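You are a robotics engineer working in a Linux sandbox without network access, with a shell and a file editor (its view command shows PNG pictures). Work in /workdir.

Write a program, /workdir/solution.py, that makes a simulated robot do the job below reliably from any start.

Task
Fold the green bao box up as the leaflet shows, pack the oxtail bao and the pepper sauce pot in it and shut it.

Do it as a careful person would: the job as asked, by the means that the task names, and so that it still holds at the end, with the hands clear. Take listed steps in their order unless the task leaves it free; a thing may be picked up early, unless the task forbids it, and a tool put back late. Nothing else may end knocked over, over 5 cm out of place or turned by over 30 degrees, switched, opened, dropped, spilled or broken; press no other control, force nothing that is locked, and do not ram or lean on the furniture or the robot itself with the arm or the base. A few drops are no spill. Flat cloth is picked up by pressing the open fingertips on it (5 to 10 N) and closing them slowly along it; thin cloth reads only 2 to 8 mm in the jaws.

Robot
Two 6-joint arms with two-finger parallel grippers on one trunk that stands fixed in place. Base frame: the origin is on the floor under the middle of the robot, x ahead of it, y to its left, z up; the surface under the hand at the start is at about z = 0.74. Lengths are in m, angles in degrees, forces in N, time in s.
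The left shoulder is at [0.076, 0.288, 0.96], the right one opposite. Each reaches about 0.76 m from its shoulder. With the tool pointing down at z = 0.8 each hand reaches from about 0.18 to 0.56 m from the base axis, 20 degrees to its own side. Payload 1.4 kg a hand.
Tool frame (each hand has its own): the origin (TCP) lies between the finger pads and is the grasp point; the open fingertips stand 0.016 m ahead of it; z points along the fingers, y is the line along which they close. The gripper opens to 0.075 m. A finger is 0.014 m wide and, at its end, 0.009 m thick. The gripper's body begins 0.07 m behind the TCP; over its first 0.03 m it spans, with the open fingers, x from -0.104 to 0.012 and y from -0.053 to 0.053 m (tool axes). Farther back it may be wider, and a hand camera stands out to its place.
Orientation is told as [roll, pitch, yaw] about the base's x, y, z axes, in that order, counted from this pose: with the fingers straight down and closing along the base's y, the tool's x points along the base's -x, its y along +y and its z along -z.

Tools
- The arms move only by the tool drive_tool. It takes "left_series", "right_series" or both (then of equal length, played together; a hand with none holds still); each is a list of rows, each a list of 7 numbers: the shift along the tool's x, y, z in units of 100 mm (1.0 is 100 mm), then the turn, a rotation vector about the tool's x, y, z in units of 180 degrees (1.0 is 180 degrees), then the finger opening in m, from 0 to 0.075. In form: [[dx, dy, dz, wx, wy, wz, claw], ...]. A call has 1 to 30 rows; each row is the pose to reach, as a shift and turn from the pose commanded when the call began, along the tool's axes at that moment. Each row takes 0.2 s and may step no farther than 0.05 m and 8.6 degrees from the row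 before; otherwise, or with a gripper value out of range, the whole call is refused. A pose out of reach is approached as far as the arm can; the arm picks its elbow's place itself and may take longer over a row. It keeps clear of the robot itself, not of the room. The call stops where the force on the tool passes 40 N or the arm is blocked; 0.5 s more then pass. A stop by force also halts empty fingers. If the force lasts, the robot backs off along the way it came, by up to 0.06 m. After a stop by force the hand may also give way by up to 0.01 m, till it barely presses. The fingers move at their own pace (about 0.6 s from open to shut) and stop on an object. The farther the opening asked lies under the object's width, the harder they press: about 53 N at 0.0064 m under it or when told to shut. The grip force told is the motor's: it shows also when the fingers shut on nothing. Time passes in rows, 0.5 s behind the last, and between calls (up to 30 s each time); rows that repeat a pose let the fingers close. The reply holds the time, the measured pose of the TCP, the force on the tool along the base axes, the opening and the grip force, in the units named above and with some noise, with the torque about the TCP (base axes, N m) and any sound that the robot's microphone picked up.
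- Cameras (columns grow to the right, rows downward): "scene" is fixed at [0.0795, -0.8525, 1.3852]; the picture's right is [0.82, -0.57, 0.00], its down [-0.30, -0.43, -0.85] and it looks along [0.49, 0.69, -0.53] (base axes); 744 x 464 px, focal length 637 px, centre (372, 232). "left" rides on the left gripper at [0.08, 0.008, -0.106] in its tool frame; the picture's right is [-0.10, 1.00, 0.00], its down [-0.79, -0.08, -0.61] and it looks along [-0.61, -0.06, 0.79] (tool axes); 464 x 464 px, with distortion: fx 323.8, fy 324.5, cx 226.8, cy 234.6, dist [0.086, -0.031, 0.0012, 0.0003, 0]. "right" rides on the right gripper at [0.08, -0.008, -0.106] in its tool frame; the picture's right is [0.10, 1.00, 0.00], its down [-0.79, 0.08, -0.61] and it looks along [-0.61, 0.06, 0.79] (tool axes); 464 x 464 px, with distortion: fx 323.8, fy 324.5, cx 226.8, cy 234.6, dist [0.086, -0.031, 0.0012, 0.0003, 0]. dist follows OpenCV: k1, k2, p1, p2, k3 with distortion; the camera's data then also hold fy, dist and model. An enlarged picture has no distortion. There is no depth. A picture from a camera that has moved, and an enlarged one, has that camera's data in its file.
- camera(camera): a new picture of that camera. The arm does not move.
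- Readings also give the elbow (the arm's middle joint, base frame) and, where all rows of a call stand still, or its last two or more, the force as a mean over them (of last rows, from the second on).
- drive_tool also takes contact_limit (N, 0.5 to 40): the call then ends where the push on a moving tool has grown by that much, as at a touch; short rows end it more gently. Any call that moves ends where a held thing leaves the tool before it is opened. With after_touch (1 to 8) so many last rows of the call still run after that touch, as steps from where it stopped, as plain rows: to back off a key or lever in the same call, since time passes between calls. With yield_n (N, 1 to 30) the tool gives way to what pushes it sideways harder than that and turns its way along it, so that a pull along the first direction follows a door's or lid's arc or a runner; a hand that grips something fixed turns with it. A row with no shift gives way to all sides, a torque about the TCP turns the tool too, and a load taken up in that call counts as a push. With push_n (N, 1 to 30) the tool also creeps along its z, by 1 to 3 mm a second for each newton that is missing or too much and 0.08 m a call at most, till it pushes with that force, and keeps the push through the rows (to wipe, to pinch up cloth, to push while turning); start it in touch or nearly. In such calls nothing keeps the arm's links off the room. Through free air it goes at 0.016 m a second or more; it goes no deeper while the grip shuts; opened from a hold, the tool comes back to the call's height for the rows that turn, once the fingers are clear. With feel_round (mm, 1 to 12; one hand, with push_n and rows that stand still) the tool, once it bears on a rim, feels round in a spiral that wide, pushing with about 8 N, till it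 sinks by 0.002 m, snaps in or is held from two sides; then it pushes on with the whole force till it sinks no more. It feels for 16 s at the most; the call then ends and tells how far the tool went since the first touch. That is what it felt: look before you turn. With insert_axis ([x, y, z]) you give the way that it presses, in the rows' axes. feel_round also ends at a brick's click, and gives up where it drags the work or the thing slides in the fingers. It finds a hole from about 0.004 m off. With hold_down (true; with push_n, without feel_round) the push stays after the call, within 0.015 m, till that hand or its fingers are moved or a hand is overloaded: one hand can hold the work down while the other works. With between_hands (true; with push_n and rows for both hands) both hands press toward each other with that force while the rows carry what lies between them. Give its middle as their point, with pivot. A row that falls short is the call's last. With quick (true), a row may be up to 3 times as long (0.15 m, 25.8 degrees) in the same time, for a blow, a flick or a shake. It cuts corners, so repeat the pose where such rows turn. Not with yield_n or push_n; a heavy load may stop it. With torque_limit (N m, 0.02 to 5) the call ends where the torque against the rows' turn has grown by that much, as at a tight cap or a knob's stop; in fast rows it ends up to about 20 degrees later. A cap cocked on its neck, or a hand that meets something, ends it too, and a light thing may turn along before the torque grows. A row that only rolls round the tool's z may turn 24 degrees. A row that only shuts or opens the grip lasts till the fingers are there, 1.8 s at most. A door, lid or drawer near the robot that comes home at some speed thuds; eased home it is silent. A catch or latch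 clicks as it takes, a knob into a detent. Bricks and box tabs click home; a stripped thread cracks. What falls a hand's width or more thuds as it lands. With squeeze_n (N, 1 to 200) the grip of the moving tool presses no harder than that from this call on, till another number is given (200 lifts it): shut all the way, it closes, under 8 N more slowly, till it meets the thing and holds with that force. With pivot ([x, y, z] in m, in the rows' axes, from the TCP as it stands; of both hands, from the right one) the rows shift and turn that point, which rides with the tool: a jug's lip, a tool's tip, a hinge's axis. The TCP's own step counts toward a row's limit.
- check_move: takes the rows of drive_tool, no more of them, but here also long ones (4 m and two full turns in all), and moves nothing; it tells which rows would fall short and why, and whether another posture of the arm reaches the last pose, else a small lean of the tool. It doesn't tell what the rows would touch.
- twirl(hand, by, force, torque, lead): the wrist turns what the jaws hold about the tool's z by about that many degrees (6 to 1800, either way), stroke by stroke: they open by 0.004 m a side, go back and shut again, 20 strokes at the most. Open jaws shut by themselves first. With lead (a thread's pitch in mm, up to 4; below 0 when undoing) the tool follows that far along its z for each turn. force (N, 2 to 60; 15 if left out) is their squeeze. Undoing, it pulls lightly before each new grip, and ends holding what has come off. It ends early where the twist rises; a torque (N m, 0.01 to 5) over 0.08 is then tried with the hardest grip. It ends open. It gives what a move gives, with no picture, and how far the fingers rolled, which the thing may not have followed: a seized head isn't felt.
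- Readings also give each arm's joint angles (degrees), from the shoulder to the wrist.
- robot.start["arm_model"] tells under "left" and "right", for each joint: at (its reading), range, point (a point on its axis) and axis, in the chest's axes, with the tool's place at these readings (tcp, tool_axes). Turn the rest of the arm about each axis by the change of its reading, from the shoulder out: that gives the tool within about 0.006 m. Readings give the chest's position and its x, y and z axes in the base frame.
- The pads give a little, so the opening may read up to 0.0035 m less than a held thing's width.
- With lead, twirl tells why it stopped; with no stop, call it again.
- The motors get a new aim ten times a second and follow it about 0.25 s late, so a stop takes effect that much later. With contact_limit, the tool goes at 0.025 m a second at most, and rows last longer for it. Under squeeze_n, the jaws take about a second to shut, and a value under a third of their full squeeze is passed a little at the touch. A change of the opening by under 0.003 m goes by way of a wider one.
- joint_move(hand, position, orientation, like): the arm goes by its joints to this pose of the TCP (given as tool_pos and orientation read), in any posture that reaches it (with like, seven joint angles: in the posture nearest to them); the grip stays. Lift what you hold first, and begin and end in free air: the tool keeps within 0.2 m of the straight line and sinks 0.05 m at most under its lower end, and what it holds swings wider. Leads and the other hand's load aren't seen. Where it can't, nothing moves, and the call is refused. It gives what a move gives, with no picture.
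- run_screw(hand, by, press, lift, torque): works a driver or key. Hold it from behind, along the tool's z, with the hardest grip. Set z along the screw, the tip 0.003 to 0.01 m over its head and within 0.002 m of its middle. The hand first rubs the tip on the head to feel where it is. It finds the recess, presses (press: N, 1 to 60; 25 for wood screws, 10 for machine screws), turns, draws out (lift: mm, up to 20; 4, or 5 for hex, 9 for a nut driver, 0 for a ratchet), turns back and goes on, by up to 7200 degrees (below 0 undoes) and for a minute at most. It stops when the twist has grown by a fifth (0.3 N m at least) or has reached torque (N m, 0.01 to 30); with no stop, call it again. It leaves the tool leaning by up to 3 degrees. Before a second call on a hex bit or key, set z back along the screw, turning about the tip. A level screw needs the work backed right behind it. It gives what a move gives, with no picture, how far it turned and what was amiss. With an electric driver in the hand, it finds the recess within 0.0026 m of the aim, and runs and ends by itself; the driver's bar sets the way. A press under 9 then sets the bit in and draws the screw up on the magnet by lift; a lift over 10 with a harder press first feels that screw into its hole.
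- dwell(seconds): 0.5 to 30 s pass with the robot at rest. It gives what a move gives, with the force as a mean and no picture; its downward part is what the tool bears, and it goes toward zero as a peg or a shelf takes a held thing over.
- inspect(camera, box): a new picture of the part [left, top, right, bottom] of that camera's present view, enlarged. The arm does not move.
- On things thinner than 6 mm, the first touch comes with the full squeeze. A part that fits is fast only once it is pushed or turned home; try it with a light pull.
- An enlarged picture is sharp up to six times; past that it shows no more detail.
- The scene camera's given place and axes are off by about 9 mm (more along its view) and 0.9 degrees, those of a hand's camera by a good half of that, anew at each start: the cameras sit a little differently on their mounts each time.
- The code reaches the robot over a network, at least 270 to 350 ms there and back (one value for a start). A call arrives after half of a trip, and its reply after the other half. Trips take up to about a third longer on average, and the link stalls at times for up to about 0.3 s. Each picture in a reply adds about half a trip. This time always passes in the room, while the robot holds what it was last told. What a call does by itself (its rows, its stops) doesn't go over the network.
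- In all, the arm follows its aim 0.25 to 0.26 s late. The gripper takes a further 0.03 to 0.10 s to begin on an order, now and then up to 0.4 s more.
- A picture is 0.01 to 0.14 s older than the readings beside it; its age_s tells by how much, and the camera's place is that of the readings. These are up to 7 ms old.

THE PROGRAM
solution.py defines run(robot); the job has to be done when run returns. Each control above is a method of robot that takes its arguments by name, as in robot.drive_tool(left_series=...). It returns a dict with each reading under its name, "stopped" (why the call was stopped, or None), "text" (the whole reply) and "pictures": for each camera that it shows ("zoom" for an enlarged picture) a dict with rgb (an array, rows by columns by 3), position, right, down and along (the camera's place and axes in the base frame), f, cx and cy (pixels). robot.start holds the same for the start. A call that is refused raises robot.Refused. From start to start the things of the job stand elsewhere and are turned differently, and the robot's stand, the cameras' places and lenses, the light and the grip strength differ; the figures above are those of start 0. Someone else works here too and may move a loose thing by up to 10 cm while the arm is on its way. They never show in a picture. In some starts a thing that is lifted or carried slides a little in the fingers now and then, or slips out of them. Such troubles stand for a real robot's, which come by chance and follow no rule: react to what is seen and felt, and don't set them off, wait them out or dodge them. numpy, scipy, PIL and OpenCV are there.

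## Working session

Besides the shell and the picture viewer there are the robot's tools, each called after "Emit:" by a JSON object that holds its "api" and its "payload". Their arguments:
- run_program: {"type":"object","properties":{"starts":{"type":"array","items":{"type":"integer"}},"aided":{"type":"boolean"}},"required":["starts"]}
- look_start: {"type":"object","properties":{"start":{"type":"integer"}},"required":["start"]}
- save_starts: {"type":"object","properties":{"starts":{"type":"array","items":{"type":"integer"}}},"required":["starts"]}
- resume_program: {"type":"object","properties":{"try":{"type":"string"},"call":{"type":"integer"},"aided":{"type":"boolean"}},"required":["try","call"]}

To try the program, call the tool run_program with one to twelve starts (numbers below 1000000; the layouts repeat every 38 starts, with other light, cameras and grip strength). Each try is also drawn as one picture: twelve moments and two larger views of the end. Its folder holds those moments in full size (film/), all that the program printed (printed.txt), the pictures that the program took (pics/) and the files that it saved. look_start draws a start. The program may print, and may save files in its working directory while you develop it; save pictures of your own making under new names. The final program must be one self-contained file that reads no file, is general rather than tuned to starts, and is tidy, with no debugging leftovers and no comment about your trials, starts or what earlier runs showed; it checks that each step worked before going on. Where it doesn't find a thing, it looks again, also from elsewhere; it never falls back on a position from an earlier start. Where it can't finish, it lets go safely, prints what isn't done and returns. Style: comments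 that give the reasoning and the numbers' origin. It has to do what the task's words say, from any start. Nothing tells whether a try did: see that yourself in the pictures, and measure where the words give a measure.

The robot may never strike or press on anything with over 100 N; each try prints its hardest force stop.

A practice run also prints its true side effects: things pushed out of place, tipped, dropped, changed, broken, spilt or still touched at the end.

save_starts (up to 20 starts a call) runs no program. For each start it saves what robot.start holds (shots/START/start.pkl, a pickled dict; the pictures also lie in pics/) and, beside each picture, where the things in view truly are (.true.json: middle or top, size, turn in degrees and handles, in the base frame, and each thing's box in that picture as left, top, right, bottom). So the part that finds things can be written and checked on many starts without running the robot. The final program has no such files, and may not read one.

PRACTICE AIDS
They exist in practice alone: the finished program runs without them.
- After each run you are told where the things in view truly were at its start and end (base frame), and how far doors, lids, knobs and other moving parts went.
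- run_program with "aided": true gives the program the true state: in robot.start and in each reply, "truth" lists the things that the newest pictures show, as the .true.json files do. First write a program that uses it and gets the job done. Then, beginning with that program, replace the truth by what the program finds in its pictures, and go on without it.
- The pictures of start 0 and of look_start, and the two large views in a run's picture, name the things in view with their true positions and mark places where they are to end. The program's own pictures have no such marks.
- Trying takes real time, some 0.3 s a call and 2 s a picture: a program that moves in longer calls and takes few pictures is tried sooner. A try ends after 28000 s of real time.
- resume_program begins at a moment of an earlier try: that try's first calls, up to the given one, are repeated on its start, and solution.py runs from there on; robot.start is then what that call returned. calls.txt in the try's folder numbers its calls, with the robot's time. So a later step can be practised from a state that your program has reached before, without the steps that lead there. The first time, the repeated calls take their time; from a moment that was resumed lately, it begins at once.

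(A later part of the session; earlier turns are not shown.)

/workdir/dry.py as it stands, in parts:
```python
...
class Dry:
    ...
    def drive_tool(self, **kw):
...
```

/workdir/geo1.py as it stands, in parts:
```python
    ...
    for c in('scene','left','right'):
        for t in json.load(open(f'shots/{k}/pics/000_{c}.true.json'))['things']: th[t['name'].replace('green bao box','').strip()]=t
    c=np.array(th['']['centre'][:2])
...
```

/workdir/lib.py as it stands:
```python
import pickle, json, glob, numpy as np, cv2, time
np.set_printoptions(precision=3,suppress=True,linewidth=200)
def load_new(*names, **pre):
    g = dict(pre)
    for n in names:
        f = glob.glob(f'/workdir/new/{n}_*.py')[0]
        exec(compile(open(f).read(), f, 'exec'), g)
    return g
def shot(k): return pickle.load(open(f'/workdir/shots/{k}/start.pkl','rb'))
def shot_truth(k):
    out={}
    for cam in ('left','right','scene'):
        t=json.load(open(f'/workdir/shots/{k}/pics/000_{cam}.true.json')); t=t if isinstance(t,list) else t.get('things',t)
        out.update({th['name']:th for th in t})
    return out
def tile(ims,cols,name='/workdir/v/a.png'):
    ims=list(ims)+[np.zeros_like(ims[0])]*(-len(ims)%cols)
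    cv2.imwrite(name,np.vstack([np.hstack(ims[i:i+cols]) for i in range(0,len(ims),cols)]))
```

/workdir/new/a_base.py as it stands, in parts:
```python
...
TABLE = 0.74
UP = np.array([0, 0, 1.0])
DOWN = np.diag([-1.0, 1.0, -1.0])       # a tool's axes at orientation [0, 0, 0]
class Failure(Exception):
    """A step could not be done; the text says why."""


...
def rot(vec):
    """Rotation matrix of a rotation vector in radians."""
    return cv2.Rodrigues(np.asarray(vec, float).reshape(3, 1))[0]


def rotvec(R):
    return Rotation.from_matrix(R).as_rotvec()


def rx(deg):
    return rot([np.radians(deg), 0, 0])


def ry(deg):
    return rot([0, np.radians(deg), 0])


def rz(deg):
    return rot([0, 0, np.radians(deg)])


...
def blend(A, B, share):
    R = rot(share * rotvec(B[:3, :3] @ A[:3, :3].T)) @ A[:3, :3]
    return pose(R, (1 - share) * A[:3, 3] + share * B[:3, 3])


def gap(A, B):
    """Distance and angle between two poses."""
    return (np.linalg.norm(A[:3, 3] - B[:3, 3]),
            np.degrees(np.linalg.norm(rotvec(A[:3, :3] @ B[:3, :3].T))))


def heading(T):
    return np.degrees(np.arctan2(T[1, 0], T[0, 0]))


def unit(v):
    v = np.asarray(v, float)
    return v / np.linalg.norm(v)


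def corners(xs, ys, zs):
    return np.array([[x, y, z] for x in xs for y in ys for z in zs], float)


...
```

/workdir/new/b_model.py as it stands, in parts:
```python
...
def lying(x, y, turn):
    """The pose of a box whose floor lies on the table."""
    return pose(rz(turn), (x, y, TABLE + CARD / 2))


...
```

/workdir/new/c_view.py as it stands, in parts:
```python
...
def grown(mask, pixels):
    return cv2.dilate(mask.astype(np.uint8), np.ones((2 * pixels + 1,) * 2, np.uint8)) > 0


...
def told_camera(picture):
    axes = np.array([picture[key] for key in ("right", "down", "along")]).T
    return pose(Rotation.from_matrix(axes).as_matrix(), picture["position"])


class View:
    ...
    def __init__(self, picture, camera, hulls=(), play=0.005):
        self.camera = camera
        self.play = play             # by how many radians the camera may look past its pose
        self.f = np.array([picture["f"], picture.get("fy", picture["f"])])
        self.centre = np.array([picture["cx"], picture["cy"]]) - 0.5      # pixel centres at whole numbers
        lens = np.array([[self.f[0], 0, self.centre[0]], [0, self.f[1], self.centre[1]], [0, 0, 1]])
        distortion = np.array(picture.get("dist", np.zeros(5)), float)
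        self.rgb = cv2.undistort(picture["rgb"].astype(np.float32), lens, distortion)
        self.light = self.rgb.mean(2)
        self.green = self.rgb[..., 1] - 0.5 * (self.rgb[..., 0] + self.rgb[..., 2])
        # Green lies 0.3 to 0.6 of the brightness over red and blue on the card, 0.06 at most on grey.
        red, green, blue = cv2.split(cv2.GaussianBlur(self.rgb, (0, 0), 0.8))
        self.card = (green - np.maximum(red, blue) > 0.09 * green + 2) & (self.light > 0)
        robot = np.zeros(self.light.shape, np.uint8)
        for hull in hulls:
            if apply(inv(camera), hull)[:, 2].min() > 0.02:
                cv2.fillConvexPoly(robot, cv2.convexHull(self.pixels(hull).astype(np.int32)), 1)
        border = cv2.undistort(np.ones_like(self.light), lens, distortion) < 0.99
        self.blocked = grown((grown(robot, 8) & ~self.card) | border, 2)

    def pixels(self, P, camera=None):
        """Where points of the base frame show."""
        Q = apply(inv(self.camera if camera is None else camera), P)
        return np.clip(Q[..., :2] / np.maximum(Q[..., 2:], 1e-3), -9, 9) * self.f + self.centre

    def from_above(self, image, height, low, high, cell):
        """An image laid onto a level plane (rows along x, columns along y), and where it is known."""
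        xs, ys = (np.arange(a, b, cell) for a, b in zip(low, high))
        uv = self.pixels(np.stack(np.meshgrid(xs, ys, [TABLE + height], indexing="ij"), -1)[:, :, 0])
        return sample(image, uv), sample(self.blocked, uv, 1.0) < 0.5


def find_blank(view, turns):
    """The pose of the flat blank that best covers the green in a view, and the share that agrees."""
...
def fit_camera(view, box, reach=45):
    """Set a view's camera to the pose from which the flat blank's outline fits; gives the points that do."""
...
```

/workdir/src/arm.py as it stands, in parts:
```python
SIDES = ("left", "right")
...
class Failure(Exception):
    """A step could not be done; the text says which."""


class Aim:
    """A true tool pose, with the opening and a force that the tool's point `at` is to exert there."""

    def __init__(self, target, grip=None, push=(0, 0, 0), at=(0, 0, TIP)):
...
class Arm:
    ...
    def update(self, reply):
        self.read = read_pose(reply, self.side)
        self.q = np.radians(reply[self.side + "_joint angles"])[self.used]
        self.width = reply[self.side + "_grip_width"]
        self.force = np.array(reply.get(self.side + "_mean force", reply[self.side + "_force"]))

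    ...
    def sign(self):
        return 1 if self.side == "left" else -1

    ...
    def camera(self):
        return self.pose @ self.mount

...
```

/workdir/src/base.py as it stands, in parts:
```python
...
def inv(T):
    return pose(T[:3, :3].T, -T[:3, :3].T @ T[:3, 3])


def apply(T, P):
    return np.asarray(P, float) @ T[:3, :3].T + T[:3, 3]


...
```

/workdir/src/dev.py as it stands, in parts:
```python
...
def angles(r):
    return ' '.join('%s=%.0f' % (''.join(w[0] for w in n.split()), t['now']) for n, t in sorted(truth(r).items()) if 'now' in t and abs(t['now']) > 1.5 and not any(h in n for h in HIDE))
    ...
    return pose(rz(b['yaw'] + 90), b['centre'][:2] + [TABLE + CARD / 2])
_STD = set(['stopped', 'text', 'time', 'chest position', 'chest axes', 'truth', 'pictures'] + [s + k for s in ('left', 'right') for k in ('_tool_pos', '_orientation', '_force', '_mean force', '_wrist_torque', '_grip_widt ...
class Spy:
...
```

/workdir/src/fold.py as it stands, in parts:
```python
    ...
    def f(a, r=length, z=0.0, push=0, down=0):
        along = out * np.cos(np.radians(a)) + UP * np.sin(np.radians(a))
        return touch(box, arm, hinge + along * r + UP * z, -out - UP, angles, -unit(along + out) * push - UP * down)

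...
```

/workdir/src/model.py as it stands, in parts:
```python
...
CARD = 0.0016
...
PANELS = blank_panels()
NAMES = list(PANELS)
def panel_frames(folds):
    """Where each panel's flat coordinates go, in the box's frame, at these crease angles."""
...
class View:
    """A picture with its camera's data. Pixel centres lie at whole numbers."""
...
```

```bash
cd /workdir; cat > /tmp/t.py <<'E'
import sys; sys.path.insert(0,'/workdir')
from lib import *
globals().update(load_new('a','b','c'))
ims=[]
for k in range(20):
    s=shot(k); t=shot_truth(k); p=s['pictures']['scene']; v=View(p,told_camera(p))
    b=t['green bao box']; B=lying(*b['centre'][:2],b['yaw']+90)
    box,sc=find_blank(v,range(-180,180,4)); v.camera=B@inv(box)@v.camera; n=fit_camera(v,B,12)
    im,_=v.from_above(v.rgb,0,(0.5,-0.4),(0.86,0.2),0.002); im=im[::-1,::-1,::-1].astype(np.uint8).copy()
    px=lambda P:np.round(np.c_[(0.2-P[:,1])*500,(0.86-P[:,0])*500]).astype(np.int32)
    A=lying(0.375,0,18)
    for n in NAMES: cv2.polylines(im,[px(apply(A,PANELS[n][3]))],True,(0,0,255),1)
    for x in (0.6,0.7): cv2.line(im,(0,int((0.86-x)*500)),(20,int((0.86-x)*500)),(255,255,0))
    cv2.line(im,(100,0),(100,15),(255,255,0)); cv2.putText(im,str(k),(3,14),0,.5,(0,255,255)); ims.append(im[:180,:300])
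tile(ims,5)
E
rm -f v/a.png; python3 /tmp/t.py
```

```text
(no output)
```

View /workdir/v/a.png

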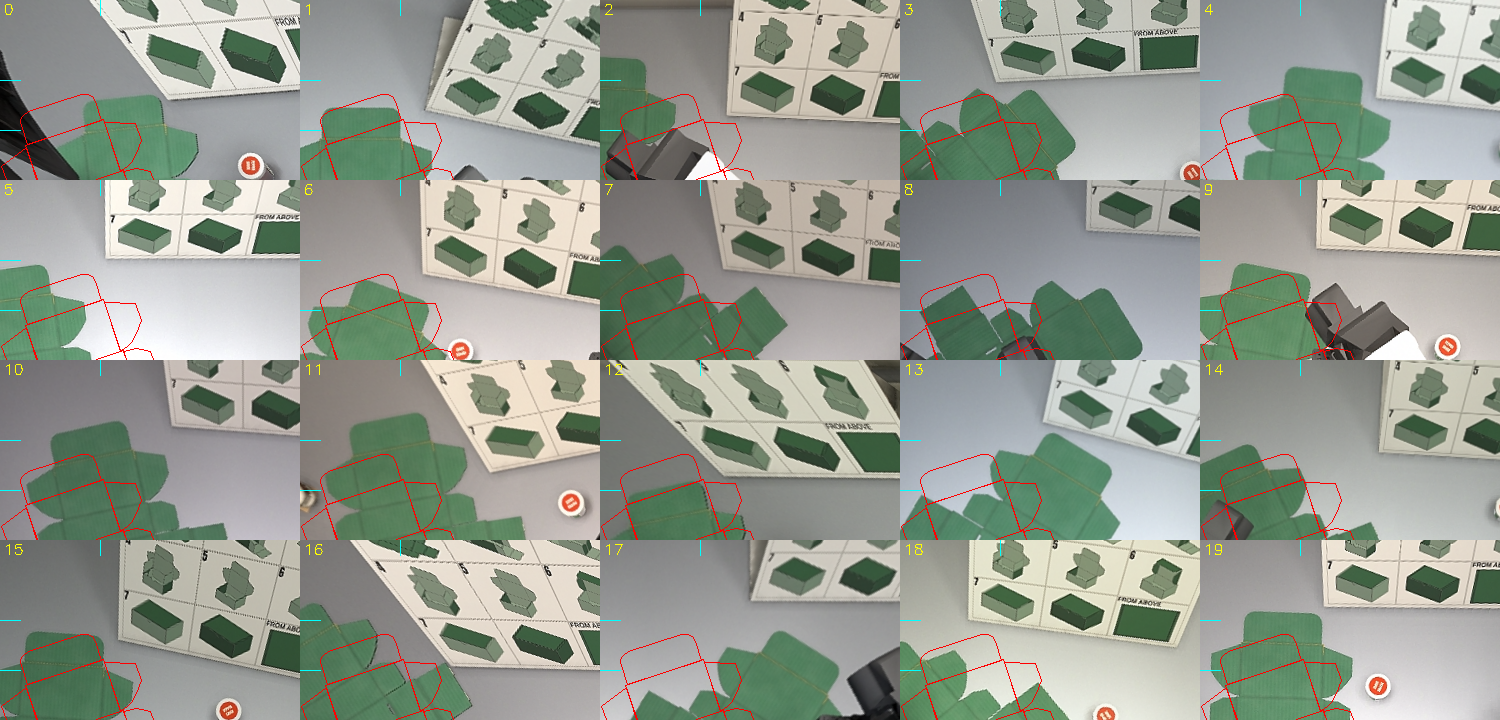

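```bash
cd /workdir/new; df -h /workdir | tail -1
python3 - <<'E'
s=open('a_base.py').read()
s=s.replace('''    """A step could not be done; the text says why."""
''','''    """A step could not be done; the text says which."""


class Stopped(Failure):
    """A move ended early or missed what it was to take; the step may be tried again."""
''')
open('a_base.py','w').write(s)
s=open('c_view.py').read()
s=s.replace("self.blocked = grown((grown(robot, 8) & ~self.card) | border, 2)","self.blocked = grown((grown(robot, max(8, int(0.008 * self.f[0]))) & ~self.card) | border, 2)")
open('c_view.py','w').write(s)
E
cat > d_arm.py <<'E'
# ---------------------------------------------------------------- the arms

TIP, THICK, HALF = 0.016, 0.009, 0.007     # a fingertip: ahead of the TCP, its thickness, half its width
OPEN = 0.075
FULL = 200                                 # the squeeze_n that lifts the limit on the grip
STIFFNESS = np.array([80, 80, 80, 12, 12, 10.0])                # N m per radian, from pressing on the table
FRICTION = np.radians([0.17, 0.33, 0.30, 0.20, 0.25, 0.25])     # how far a moving joint trails in free air
BALL = 1.1 * np.r_[np.eye(3), -np.eye(3), corners(*[(-0.58, 0.58)] * 3)]


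def read_pose(reply, side):
    R = Rotation.from_euler("xyz", reply[side + "_orientation"], degrees=True).as_matrix()
    return pose(R @ DOWN, reply[side + "_tool_pos"])


class Aim:
    """A true tool pose, with the opening and a force that the tool's point `at` is to exert there."""

    def __init__(self, target, grip=None, push=(0, 0, 0), at=(0, 0, TIP)):
        self.target, self.grip, self.push, self.at = target, grip, np.array(push, float), at


class Arm:
    """One arm: its kinematics, and how its true pose differs from the pose that it reads."""

    def __init__(self, start, side):
        model = start["arm_model"][side]
        self.side, self.sign = side, 1 if side == "left" else -1
        self.used = [i for i, (low, high) in enumerate(model["range"]) if high > low]
        chest = pose(np.array(start["chest axes"], float).T, start["chest position"])
        self.zero = np.radians(model["at"])[self.used]
        self.limits = np.radians(model["range"])[self.used]
        self.points = apply(chest, np.array(model["point"])[self.used])
        self.axes = np.array([unit(chest[:3, :3] @ model["axis"][i]) for i in self.used])
        axes = Rotation.from_matrix(np.array(model["tool_axes"], float).T).as_matrix()
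        self.tool = chest @ pose(axes, model["tcp"])
        self.mount = self.told_mount = inv(read_pose(start, side)) @ told_camera(start["pictures"][side])
        self.error = np.zeros((3, 6))      # of each joint: offset, give under load, play
        self.sag = np.zeros(6)             # what weight leaves between command and reading
        self.way = np.zeros(6)             # the way that each joint last went, from -1 to 1
        self.update(start)
        self.command, self.grip = self.read, min(self.width, OPEN)
        self.lost = False                  # after a stop the command is only roughly known

    def update(self, reply):
        self.read = read_pose(reply, self.side)
        self.q = np.radians(reply[self.side + "_joint angles"])[self.used]
        self.width = reply[self.side + "_grip_width"]

    def forward(self, q):
        """The tool's pose, and each joint's point and axis, at joint angles q."""
        R, t = np.eye(3), np.zeros(3)
        points, axes = np.empty((6, 3)), np.empty((6, 3))
        for j, (p, a, angle) in enumerate(zip(self.points, self.axes, q - self.zero)):
            points[j], axes[j] = R @ p + t, R @ a
            R = R @ rot(a * angle)
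            t = points[j] - R @ p
        return pose(R, t) @ self.tool, points, axes

    def inverse(self, target, q):
        q = np.array(q, float)
        for _ in range(40):
            T, points, axes = self.forward(q)
            miss = np.r_[target[:3, 3] - T[:3, 3], rotvec(target[:3, :3] @ T[:3, :3].T)]
            if np.abs(miss).max() < 1e-4:
                break
            J = np.vstack([np.cross(axes, T[:3, 3] - points).T, axes.T])
            step = np.linalg.solve(J.T @ J + 1e-5 * np.eye(6), J.T @ miss)
            q += step * min(1.0, 0.4 / np.abs(step).max())
        return q

    def within_limits(self, q, at):
        """Joint angles near q that the arm can take: the point `at` stays, the tool leans instead."""
        low, high = (self.limits + np.radians([2.5, -2.5])).T
        target = self.forward(q)[0]
        for _ in range(8 if ((q < low) | (q > high)).any() else 0):
            q = np.clip(q, low, high)
            free = (q > low) & (q < high)
            T, points, axes = self.forward(q)
            miss = np.r_[apply(target, at) - apply(T, at), 0.02 * rotvec(target[:3, :3] @ T[:3, :3].T)]
            J = np.vstack([np.cross(axes, apply(T, at) - points).T, 0.02 * axes.T]) * free
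            q = q + np.linalg.solve(J.T @ J + 1e-6 * np.eye(6), J.T @ miss)
        return q

    def margin(self, target):
        """How many degrees the tightest joint has left at this pose; below 0 it is out of reach."""
        q = self.inverse(target, self.zero)
        if gap(self.forward(q)[0], target)[0] > 0.001:
            return -90.0
        return np.degrees(min((q - self.limits[:, 0]).min(), (self.limits[:, 1] - q).min()))

    def loads(self, q):
        """What each kind of joint error scales with: 1, gravity's torque, and its sign."""
        T, p, axes = self.forward(q)
        middles = np.array([p[1], (p[1] + p[2]) / 2, (p[2] + p[3]) / 2, (p[3] + p[4]) / 2, p[5],
                            apply(T, [-0.04, 0, -0.09])])
        weights = np.outer([0, 1.4, 1.0, 0.45, 0.4, 0.7], -9.81 * UP)      # rough masses of the links
        moments = np.cumsum(np.cross(middles, weights)[::-1], 0)[::-1]
        torque = ((moments - np.cross(p, np.cumsum(weights[::-1], 0)[::-1])) * axes).sum(1)
        return np.array([np.ones(6), torque / 5, np.tanh(torque / 0.1)])

    def correction(self, q):
        """The motion that takes the pose as read to the true pose."""
        return self.forward(q + (self.error * self.loads(q)).sum(0))[0] @ inv(self.forward(q)[0])

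    @property
    def pose(self):
        return self.correction(self.q) @ self.read

    def hulls(self):
        """Convex parts that cover the fingers, the gripper, its motor and camera, and the links."""
        half = self.width / 2
        parts = [np.r_[corners((-HALF, HALF), (s * half, s * (half + THICK)), [TIP]),
                       corners((-0.074, HALF), (s * half, s * (half + 0.022)), [-0.058])] for s in (1, -1)]
        parts += [corners((-0.104, 0.012), (-0.06, 0.06), (-0.09, -0.058)),
                  corners((-0.075, -0.013), (-0.031, 0.031), (-0.2, -0.09)),
                  corners((-0.02, 0.102), (-0.022, 0.022), (-0.128, -0.092))]
        T, joints = self.pose, self.forward(self.q)[1]
        chain = np.r_[joints[1:5], [apply(T, [-0.044, 0, -0.19])]]
        return [apply(T, part) for part in parts] + [
            np.r_[a + radius * BALL, b + radius * BALL]
            for a, b, radius in zip(chain, chain[1:], (0.05, 0.075, 0.05, 0.045))]

    def commands(self, aims):
        """The (pose, opening) to command for each aim: soft joints need a lead to move and to push."""
        q, last, grip, result = self.inverse(self.read, self.q), self.pose, self.grip, []
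        for aim in aims:
            for share in (0.75, 1.0):
                before = q
                for _ in range(2):
                    q = self.inverse(inv(self.correction(q)) @ blend(last, aim.target, share), q)
                self.way = np.clip(self.way + (q - before) / FRICTION, -1, 1)
            q = self.within_limits(q, aim.at)
            T, points, axes = self.forward(q)
            lead = np.cross(axes, apply(T, aim.at) - points) @ aim.push / STIFFNESS
            last, grip = aim.target, grip if aim.grip is None else aim.grip
            led = np.clip(q + lead + self.sag + self.way * FRICTION, *(self.limits + np.radians([1, -1])).T)
            result.append((self.forward(led)[0], grip))
        return result


class Rig:
    """Both arms, moved by true poses in the base frame, and what is known of the box."""

    def __init__(self, robot):
        self.robot = robot
        self.left, self.right = self.arms = [Arm(robot.start, side) for side in SIDES]
        self.scene_fix = np.eye(4)         # the motion that takes the scene camera as told to its true pose
        self.box = self.place = None       # where the box is, and where it belongs for the present step
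        self.folds = dict.fromkeys(CREASES, 0.0)       # the creases' angles as the steps expect them
        self.seen = dict(self.folds)                   # and as they were last seen
        self.heard = ""

    def other(self, arm):
        return self.right if arm is self.left else self.left

    def note(self, reply):
        self.heard += str(reply.get("heard", ""))
        for arm in self.arms:
            arm.update(reply)
        return reply

    def play(self, paths, step=0.03, hold=0, carrying=False, **options):
        """Run {arm: [(commanded pose, opening), ...]} in rows of `step` and 8 degrees at the most."""
        rows = [{arm: (arm.command, arm.grip) for arm in paths}]
        for k in range(max(map(len, paths.values()))):
            last, aims = rows[-1], {arm: path[min(k, len(path) - 1)] for arm, path in paths.items()}
            spans = [np.array(gap(last[arm][0], aims[arm][0])) / [step, 8] for arm in paths]
            count = max(1, int(np.ceil(np.max(spans) - 1e-6)))
            rows += [{arm: (blend(last[arm][0], T, s), last[arm][1] + s * (grip - last[arm][1]))
                      for arm, (T, grip) in aims.items()} for s in np.arange(1, count + 1) / count]
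        rows = rows[1:] + rows[-1:] * hold
        while rows:
            series = {}
            for arm in paths:
                shifts = [(inv(arm.command) @ row[arm][0], row[arm][1]) for row in rows[:30]]
                series[arm.side + "_series"] = [
                    np.r_[D[:3, 3] * 10, rotvec(D[:3, :3]) / np.pi, np.clip(grip, 0, OPEN)].tolist()
                    for D, grip in shifts]
            reply = self.note(self.robot.drive_tool(**series, **options))
            why = reply["stopped"] or ("out of reach" if any("out of reach" in key for key in reply) else "")
            played = min(30, len(rows))
            if why:
                played = 1 + int(np.argmin([sum(gap(row[arm][0], arm.read)[0] for arm in paths)
                                            for row in rows[:30]]))
            for arm in paths:
                arm.command, arm.grip = rows[played - 1][arm]
                arm.lost |= bool(why)
            rows = rows[played:]
            # Card that slides out from between the fingers ends a call too, and is no reason to stop.
            if why and (carrying or "left the tool" not in why):
                for arm in paths:
                    arm.command = arm.read
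                raise Stopped(why)

    def move(self, paths, **options):
        """Like play, with a true pose or an Aim, or a list of them, for each arm."""
        paths = {arm: path if isinstance(path, list) else [path] for arm, path in paths.items()}
        self.play({arm: arm.commands([p if isinstance(p, Aim) else Aim(p) for p in path])
                   for arm, path in paths.items()}, **options)

    def settle(self, paths, **options):
        """Move through free air, and learn from what the soft joints left short."""
        self.move(paths, hold=1, **options)
        for arm, path in paths.items():
            rest = arm.inverse(arm.read, arm.q) + arm.way * FRICTION
            if arm.lost:
                arm.command, arm.lost = arm.forward(rest + arm.sag)[0], False
                self.move({arm: path[-1] if isinstance(path, list) else path}, hold=1)
            else:
                arm.sag += 0.3 * (np.clip(arm.inverse(arm.command, arm.q) - rest, -0.012, 0.012) - arm.sag)

    def hulls(self):
        return self.left.hulls() + self.right.hulls()

    def look(self, arm, play=0.005):
        """The view of a hand's camera."""
        picture = self.note(self.robot.camera(camera=arm.side))["pictures"][arm.side]
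        return View(picture, arm.pose @ arm.mount, self.hulls(), play)

    def look_down(self, points=None):
        """The scene camera's view, enlarged on these points if they are given and in it."""
        whole = self.robot.start["pictures"]["scene"]
        if points is not None:
            Q = apply(inv(self.scene_fix @ told_camera(whole)), points)
            uv = Q[:, :2] / Q[:, 2:] * whole["f"] + [whole["cx"], whole["cy"]]
            low, high = (np.clip(v, 0, whole["rgb"].shape[1::-1]) for v in (uv.min(0) - 25, uv.max(0) + 25))
        if points is None or (high - low).min() < 60:
            picture = self.robot.camera(camera="scene")["pictures"]["scene"]
        else:
            picture = self.robot.inspect(camera="scene", box=np.r_[low, high].round().tolist())["pictures"]["zoom"]
        return View(picture, self.scene_fix @ told_camera(picture), self.hulls(), 0.0007)
E
cat > e_hands.py <<'E'
# ---------------------------------------------------------------- hand poses
# A hand's angles are (yaw, pitch, roll) as the right hand has them; the left one mirrors them. A pitch
# below 0 leans the hand toward its camera, which keeps the gripper's body off what lies ahead of it.

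def hand_axes(arm, yaw, pitch, roll, lean=0.0):
    return ry(-lean) @ rz(-arm.sign * yaw) @ ry(pitch) @ rx(-arm.sign * roll) @ DOWN


def hand_at(arm, tip, angles):
    """The tool pose that puts the middle between the fingertips on a point."""
    R = hand_axes(arm, *angles)
    return pose(R, np.asarray(tip, float) - TIP * R[:, 2])


def touch(rig, arm, point, toward, angles, push=(0, 0, 0), width=0.0, finger=0):
    """The aim that puts a fingertip's foremost corner, seen along `toward`, on a point of the box's frame."""
    R = hand_axes(arm, *angles)
    middle = np.array([0, finger * (width + THICK) / 2, TIP])
    half = np.array([HALF, THICK / 2 if finger else THICK + width / 2, 0])
    at = middle + half * np.clip(R.T @ toward / 0.15, -1, 1)
    return Aim(rig.box @ pose(R, point - R @ at), width, rig.box[:3, :3] @ push, at)


def press(rig, arm, folds, name, point, angles, force=0.0, **more):
    """The aim that pushes on a point of a panel's outer face while the creases have these angles."""
    frame = panel_frames(folds)[name]
    more.setdefault("push", force * frame[:3, 2])
    return touch(rig, arm, apply(frame, [*point, -CARD / 2]), frame[:3, 2], angles, **more)


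def moved(rig, arm, aim, x, outward, z):
    """An aim shifted along the box's axes, without its push."""
    return Aim(pose(None, rig.box[:3, :3] @ [x, arm.sign * outward, z]) @ aim.target, aim.grip)


def beside(arm):
    """From here a hand reaches all its work in a straight line, and sees the box between its fingers."""
    return hand_at(arm, (0.39, arm.sign * 0.22, TABLE + 0.17), (90, -28, 0))


def is_home(arm):
    return gap(arm.pose, beside(arm))[0] < 0.015


def home(rig, *arms):
    away = [arm for arm in arms or rig.arms if not is_home(arm) or arm.grip < OPEN]
    if away:
        rig.settle({arm: [beside(arm)] + [Aim(beside(arm), OPEN)] * 2 for arm in away},
                   step=0.045, squeeze_n=FULL)


def retreat(rig):
    """After a stop: take the load off, let go, and draw each hand back along its fingers and up."""
    for arm in rig.arms:
        if not is_home(arm):
            T, grip = arm.pose, min(arm.width + 0.015, OPEN)
            back = pose(None, 0.02 * UP - 0.06 * T[:3, 2]) @ T
            high = pose(None, max(TABLE + 0.12 - back[2, 3], 0) * UP) @ back
            rig.move({arm: [Aim(T), Aim(T, grip), Aim(T), Aim(T), back, high]}, step=0.02, squeeze_n=FULL)
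    home(rig)
E
cat > f_survey.py <<'E'
# ---------------------------------------------------------------- calibration on the flat blank

# Fingertip places round the blank's middle (x, outward, height) and angles, like those of the work.
SURVEY = [(-0.03, 0.10, 0.12, 0, 0, 15), (-0.03, 0.06, 0.11, 50, 0, 0), (-0.01, 0.07, 0.09, 90, -15, -10),
          (0.03, 0.05, 0.10, 90, -20, 25), (-0.03, 0.0, 0.10, 40, -15, 25), (-0.03, 0.02, 0.10, 0, -25, 0),
          (0.01, 0.02, 0.12, 0, -5, 40), (-0.03, 0.10, 0.10, -45, 0, 0), (0.03, 0.10, 0.08, 0, 10, 20)]
FLAT_CORNERS = corners((-0.125, 0.295), (-0.23, 0.23), [0])


def aside(arm):
    return hand_at(arm, (0.28, arm.sign * 0.42, TABLE + 0.19), (20, -10, 15))


def find_tip(light, guess):
    """The pixel of a fingertip's end, in a picture in which the finger is the darkest thing."""
    x0, y0 = np.round(guess).astype(int) - 36
    patch = cv2.resize(light[y0:y0 + 72, x0:x0 + 72], None, fx=4, fy=4, interpolation=cv2.INTER_CUBIC)
    level = 0.5 * (np.percentile(patch, 4) + np.percentile(patch[:100], 20))
    labels = cv2.connectedComponents((patch < level).astype(np.uint8))[1]
    foot = labels[-1][labels[-1] > 0]
    if not len(foot):
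        return np.full(2, np.nan)
    rows, columns = np.nonzero(labels == np.bincount(foot).argmax())
    top = rows.min()
    if top == 0:
        return np.full(2, np.nan)
    return np.array([x0 + (columns[np.abs(rows - top - 10) <= 4].mean() + 0.5) / 4, y0 + top / 4]) - 0.5


class Shot:
    """A hand's picture of the flat blank: the camera's pose in the blank's frame, and the arm's readings."""

    def __init__(self, arm, view, box, weight):
        self.arm, self.view, self.camera, self.weight = arm, view, inv(box) @ view.camera, weight
        self.q, self.width, self.loads = arm.q, arm.width, arm.loads(arm.q)
        self.tool = inv(arm.forward(arm.q)[0]) @ arm.read


def calibrate(rig, surveys):
    """Fit the joints' errors, the cameras' mounts and the blank's places to [(blank's pose, shots), ...].

    Gives the last place of the blank and the share of its shots that the fit explains.
    """
    fingers = []
    for arm in rig.arms:
        own = [shot for _, shots in surveys for shot in shots if shot.arm is arm]
        if len(own) > 4:       # the fingers stand still in the pictures while all else moves
            ends = corners([0.006], np.array([-1, 1]) * (own[-1].width / 2 + 0.001), [0.0142])
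            light = np.median([shot.view.light for shot in own], 0).astype(np.float32)
            tips = [find_tip(light, guess) for guess in own[0].view.pixels(ends, arm.told_mount)]
            fingers.append((arm, own[0].view, ends, np.array(tips)))
    # How far each unknown may be off: the mount, then each joint's offset, give and play.
    spread = np.r_[[0.005] * 3, [0.01] * 3, np.radians([0.7, 0.7, 0.7, 2, 1, 2]),
                   np.radians([1e-3, 0.3, 1, 1, 1, 1e-3]), np.radians([1e-3, 0.3, 0.1, 0.25, 0.25, 0.25])]
    spread = np.r_[spread, spread, [0.02, 0.02, 0.05] * len(surveys)]

    def unpack(x):
        for arm, own in zip(rig.arms, x[:48].reshape(2, -1)):
            arm.mount, arm.error = arm.told_mount @ pose(rot(own[3:6]), own[:3]), own[6:].reshape(3, 6)
        return [lying(box[0, 3] + dx, box[1, 3] + dy, heading(box) + np.degrees(turn))
                for (box, _), (dx, dy, turn) in zip(surveys, x[48:].reshape(-1, 3))]

    def misses(x):
        places, result = unpack(x), [x / spread]
        for arm, view, ends, tips in fingers:
            result.append(np.nan_to_num(view.pixels(ends, arm.mount) - tips).ravel() / 0.4)
        for place, (_, shots) in zip(places, surveys):
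            for shot in shots:
                T = shot.arm.forward(shot.q + (shot.arm.error * shot.loads).sum(0))[0] @ shot.tool
                shown = place @ shot.camera @ inv(shot.arm.mount)
                result.append(shot.weight * np.r_[(shown[:3, 3] - T[:3, 3]) / 0.0007,
                                                  rotvec(shown[:3, :3] @ T[:3, :3].T) / 0.003])
        return np.concatenate(result)

    fit = least_squares(misses, np.zeros(len(spread)), x_scale=spread, loss="soft_l1", f_scale=2, max_nfev=12)
    last = fit.fun[-6 * len(surveys[-1][1]):].reshape(-1, 6)
    return unpack(fit.x)[-1], np.mean(np.abs(last).max(1) < 6)


def align(view, box, turns):
    """Set a view's camera to the pose from which it sees the flat blank at `box`; tells whether that fits."""
    view.camera = box @ inv(find_blank(view, turns)[0]) @ view.camera
    return fit_camera(view, box, 25) > 120        # of some 450 points on the outline


def locate_blank(rig):
    """The flat blank's pose to a few centimetres, from the scene camera or else from a hand's."""
    for arm in [None] + rig.arms:
        if arm:
            rig.settle({arm: hand_at(arm, (0.31, arm.sign * 0.06, TABLE + 0.24), (0, 12, 0))}, step=0.045)
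        box, share = find_blank(rig.look(arm) if arm else rig.look_down(), range(-180, 180, 4))
        if arm:
            rig.settle({arm: aside(arm)}, step=0.045)
        if share > 0.45:
            return box
    raise Failure("the flat blank was not found")


def survey_shots(rig, arm, box, first):
    """One hand's shots of the flat blank. The first time, a shot from high up gives a rough calibration."""
    shots, middle = [], np.r_[max(box[0, 3], 0.36), box[1:3, 3]]
    poses = [(hand_at(arm, middle + [x, arm.sign * y, z], angles), 1) for x, y, z, *angles in SURVEY]
    if first:
        high = hand_at(arm, np.maximum(middle + [-0.1, arm.sign * 0.06, 0.22], [0.3, -1, 0]), (0, 12, 0))
        rig.settle({arm: high}, step=0.045)
        view = rig.look(arm)
        if align(view, box, heading(box) + np.arange(-12, 13, 3)):
            shots.append(Shot(arm, view, box, 1))
            box = calibrate(rig, [(box, shots)])[0]
    else:
        poses.append((beside(arm), 2))       # the box is looked at from there
    for target, weight in poses:
        if arm.margin(target) > 4:
            rig.settle({arm: target}, step=0.045)
            view = rig.look(arm)
            if fit_camera(view, box, 45 if first else 25) > 60:
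                shots.append(Shot(arm, view, box, weight))
    rig.settle({arm: aside(arm)}, step=0.045)
    return shots


def survey(rig, earlier=()):
    """Calibrate both arms and the scene camera on the flat blank, which must lie still meanwhile."""
    rig.settle({arm: Aim(aside(arm), OPEN) for arm in rig.arms}, step=0.045, squeeze_n=FULL)
    for _ in range(3):
        box = locate_blank(rig)

        def scene_in_blank():
            view = rig.look_down(apply(box, FLAT_CORNERS))
            told = inv(rig.scene_fix) @ view.camera
            fits = align(view, box, heading(box) + np.arange(-12, 13, 3))
            return inv(box) @ view.camera @ inv(told) if fits else None

        before = scene_in_blank()
        shots = [survey_shots(rig, arm, box, not earlier) for arm in rig.arms]
        after = scene_in_blank()
        shifted = before is not None and (after is None or gap(inv(before), inv(after))[0] > 0.004)
        if shifted or min(map(len, shots)) < 5:
            continue
        rig.box, explained = calibrate(rig, [*earlier, (box, shots[0] + shots[1])])
        if explained > 0.8:
            if after is not None:
                rig.scene_fix = rig.box @ after
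            return [*earlier, (rig.box, shots[0] + shots[1])]
    raise Failure("the arms could not be calibrated on the blank")
E
```

```text
/dev/vda        252G  1.8G   80G   3% /
```

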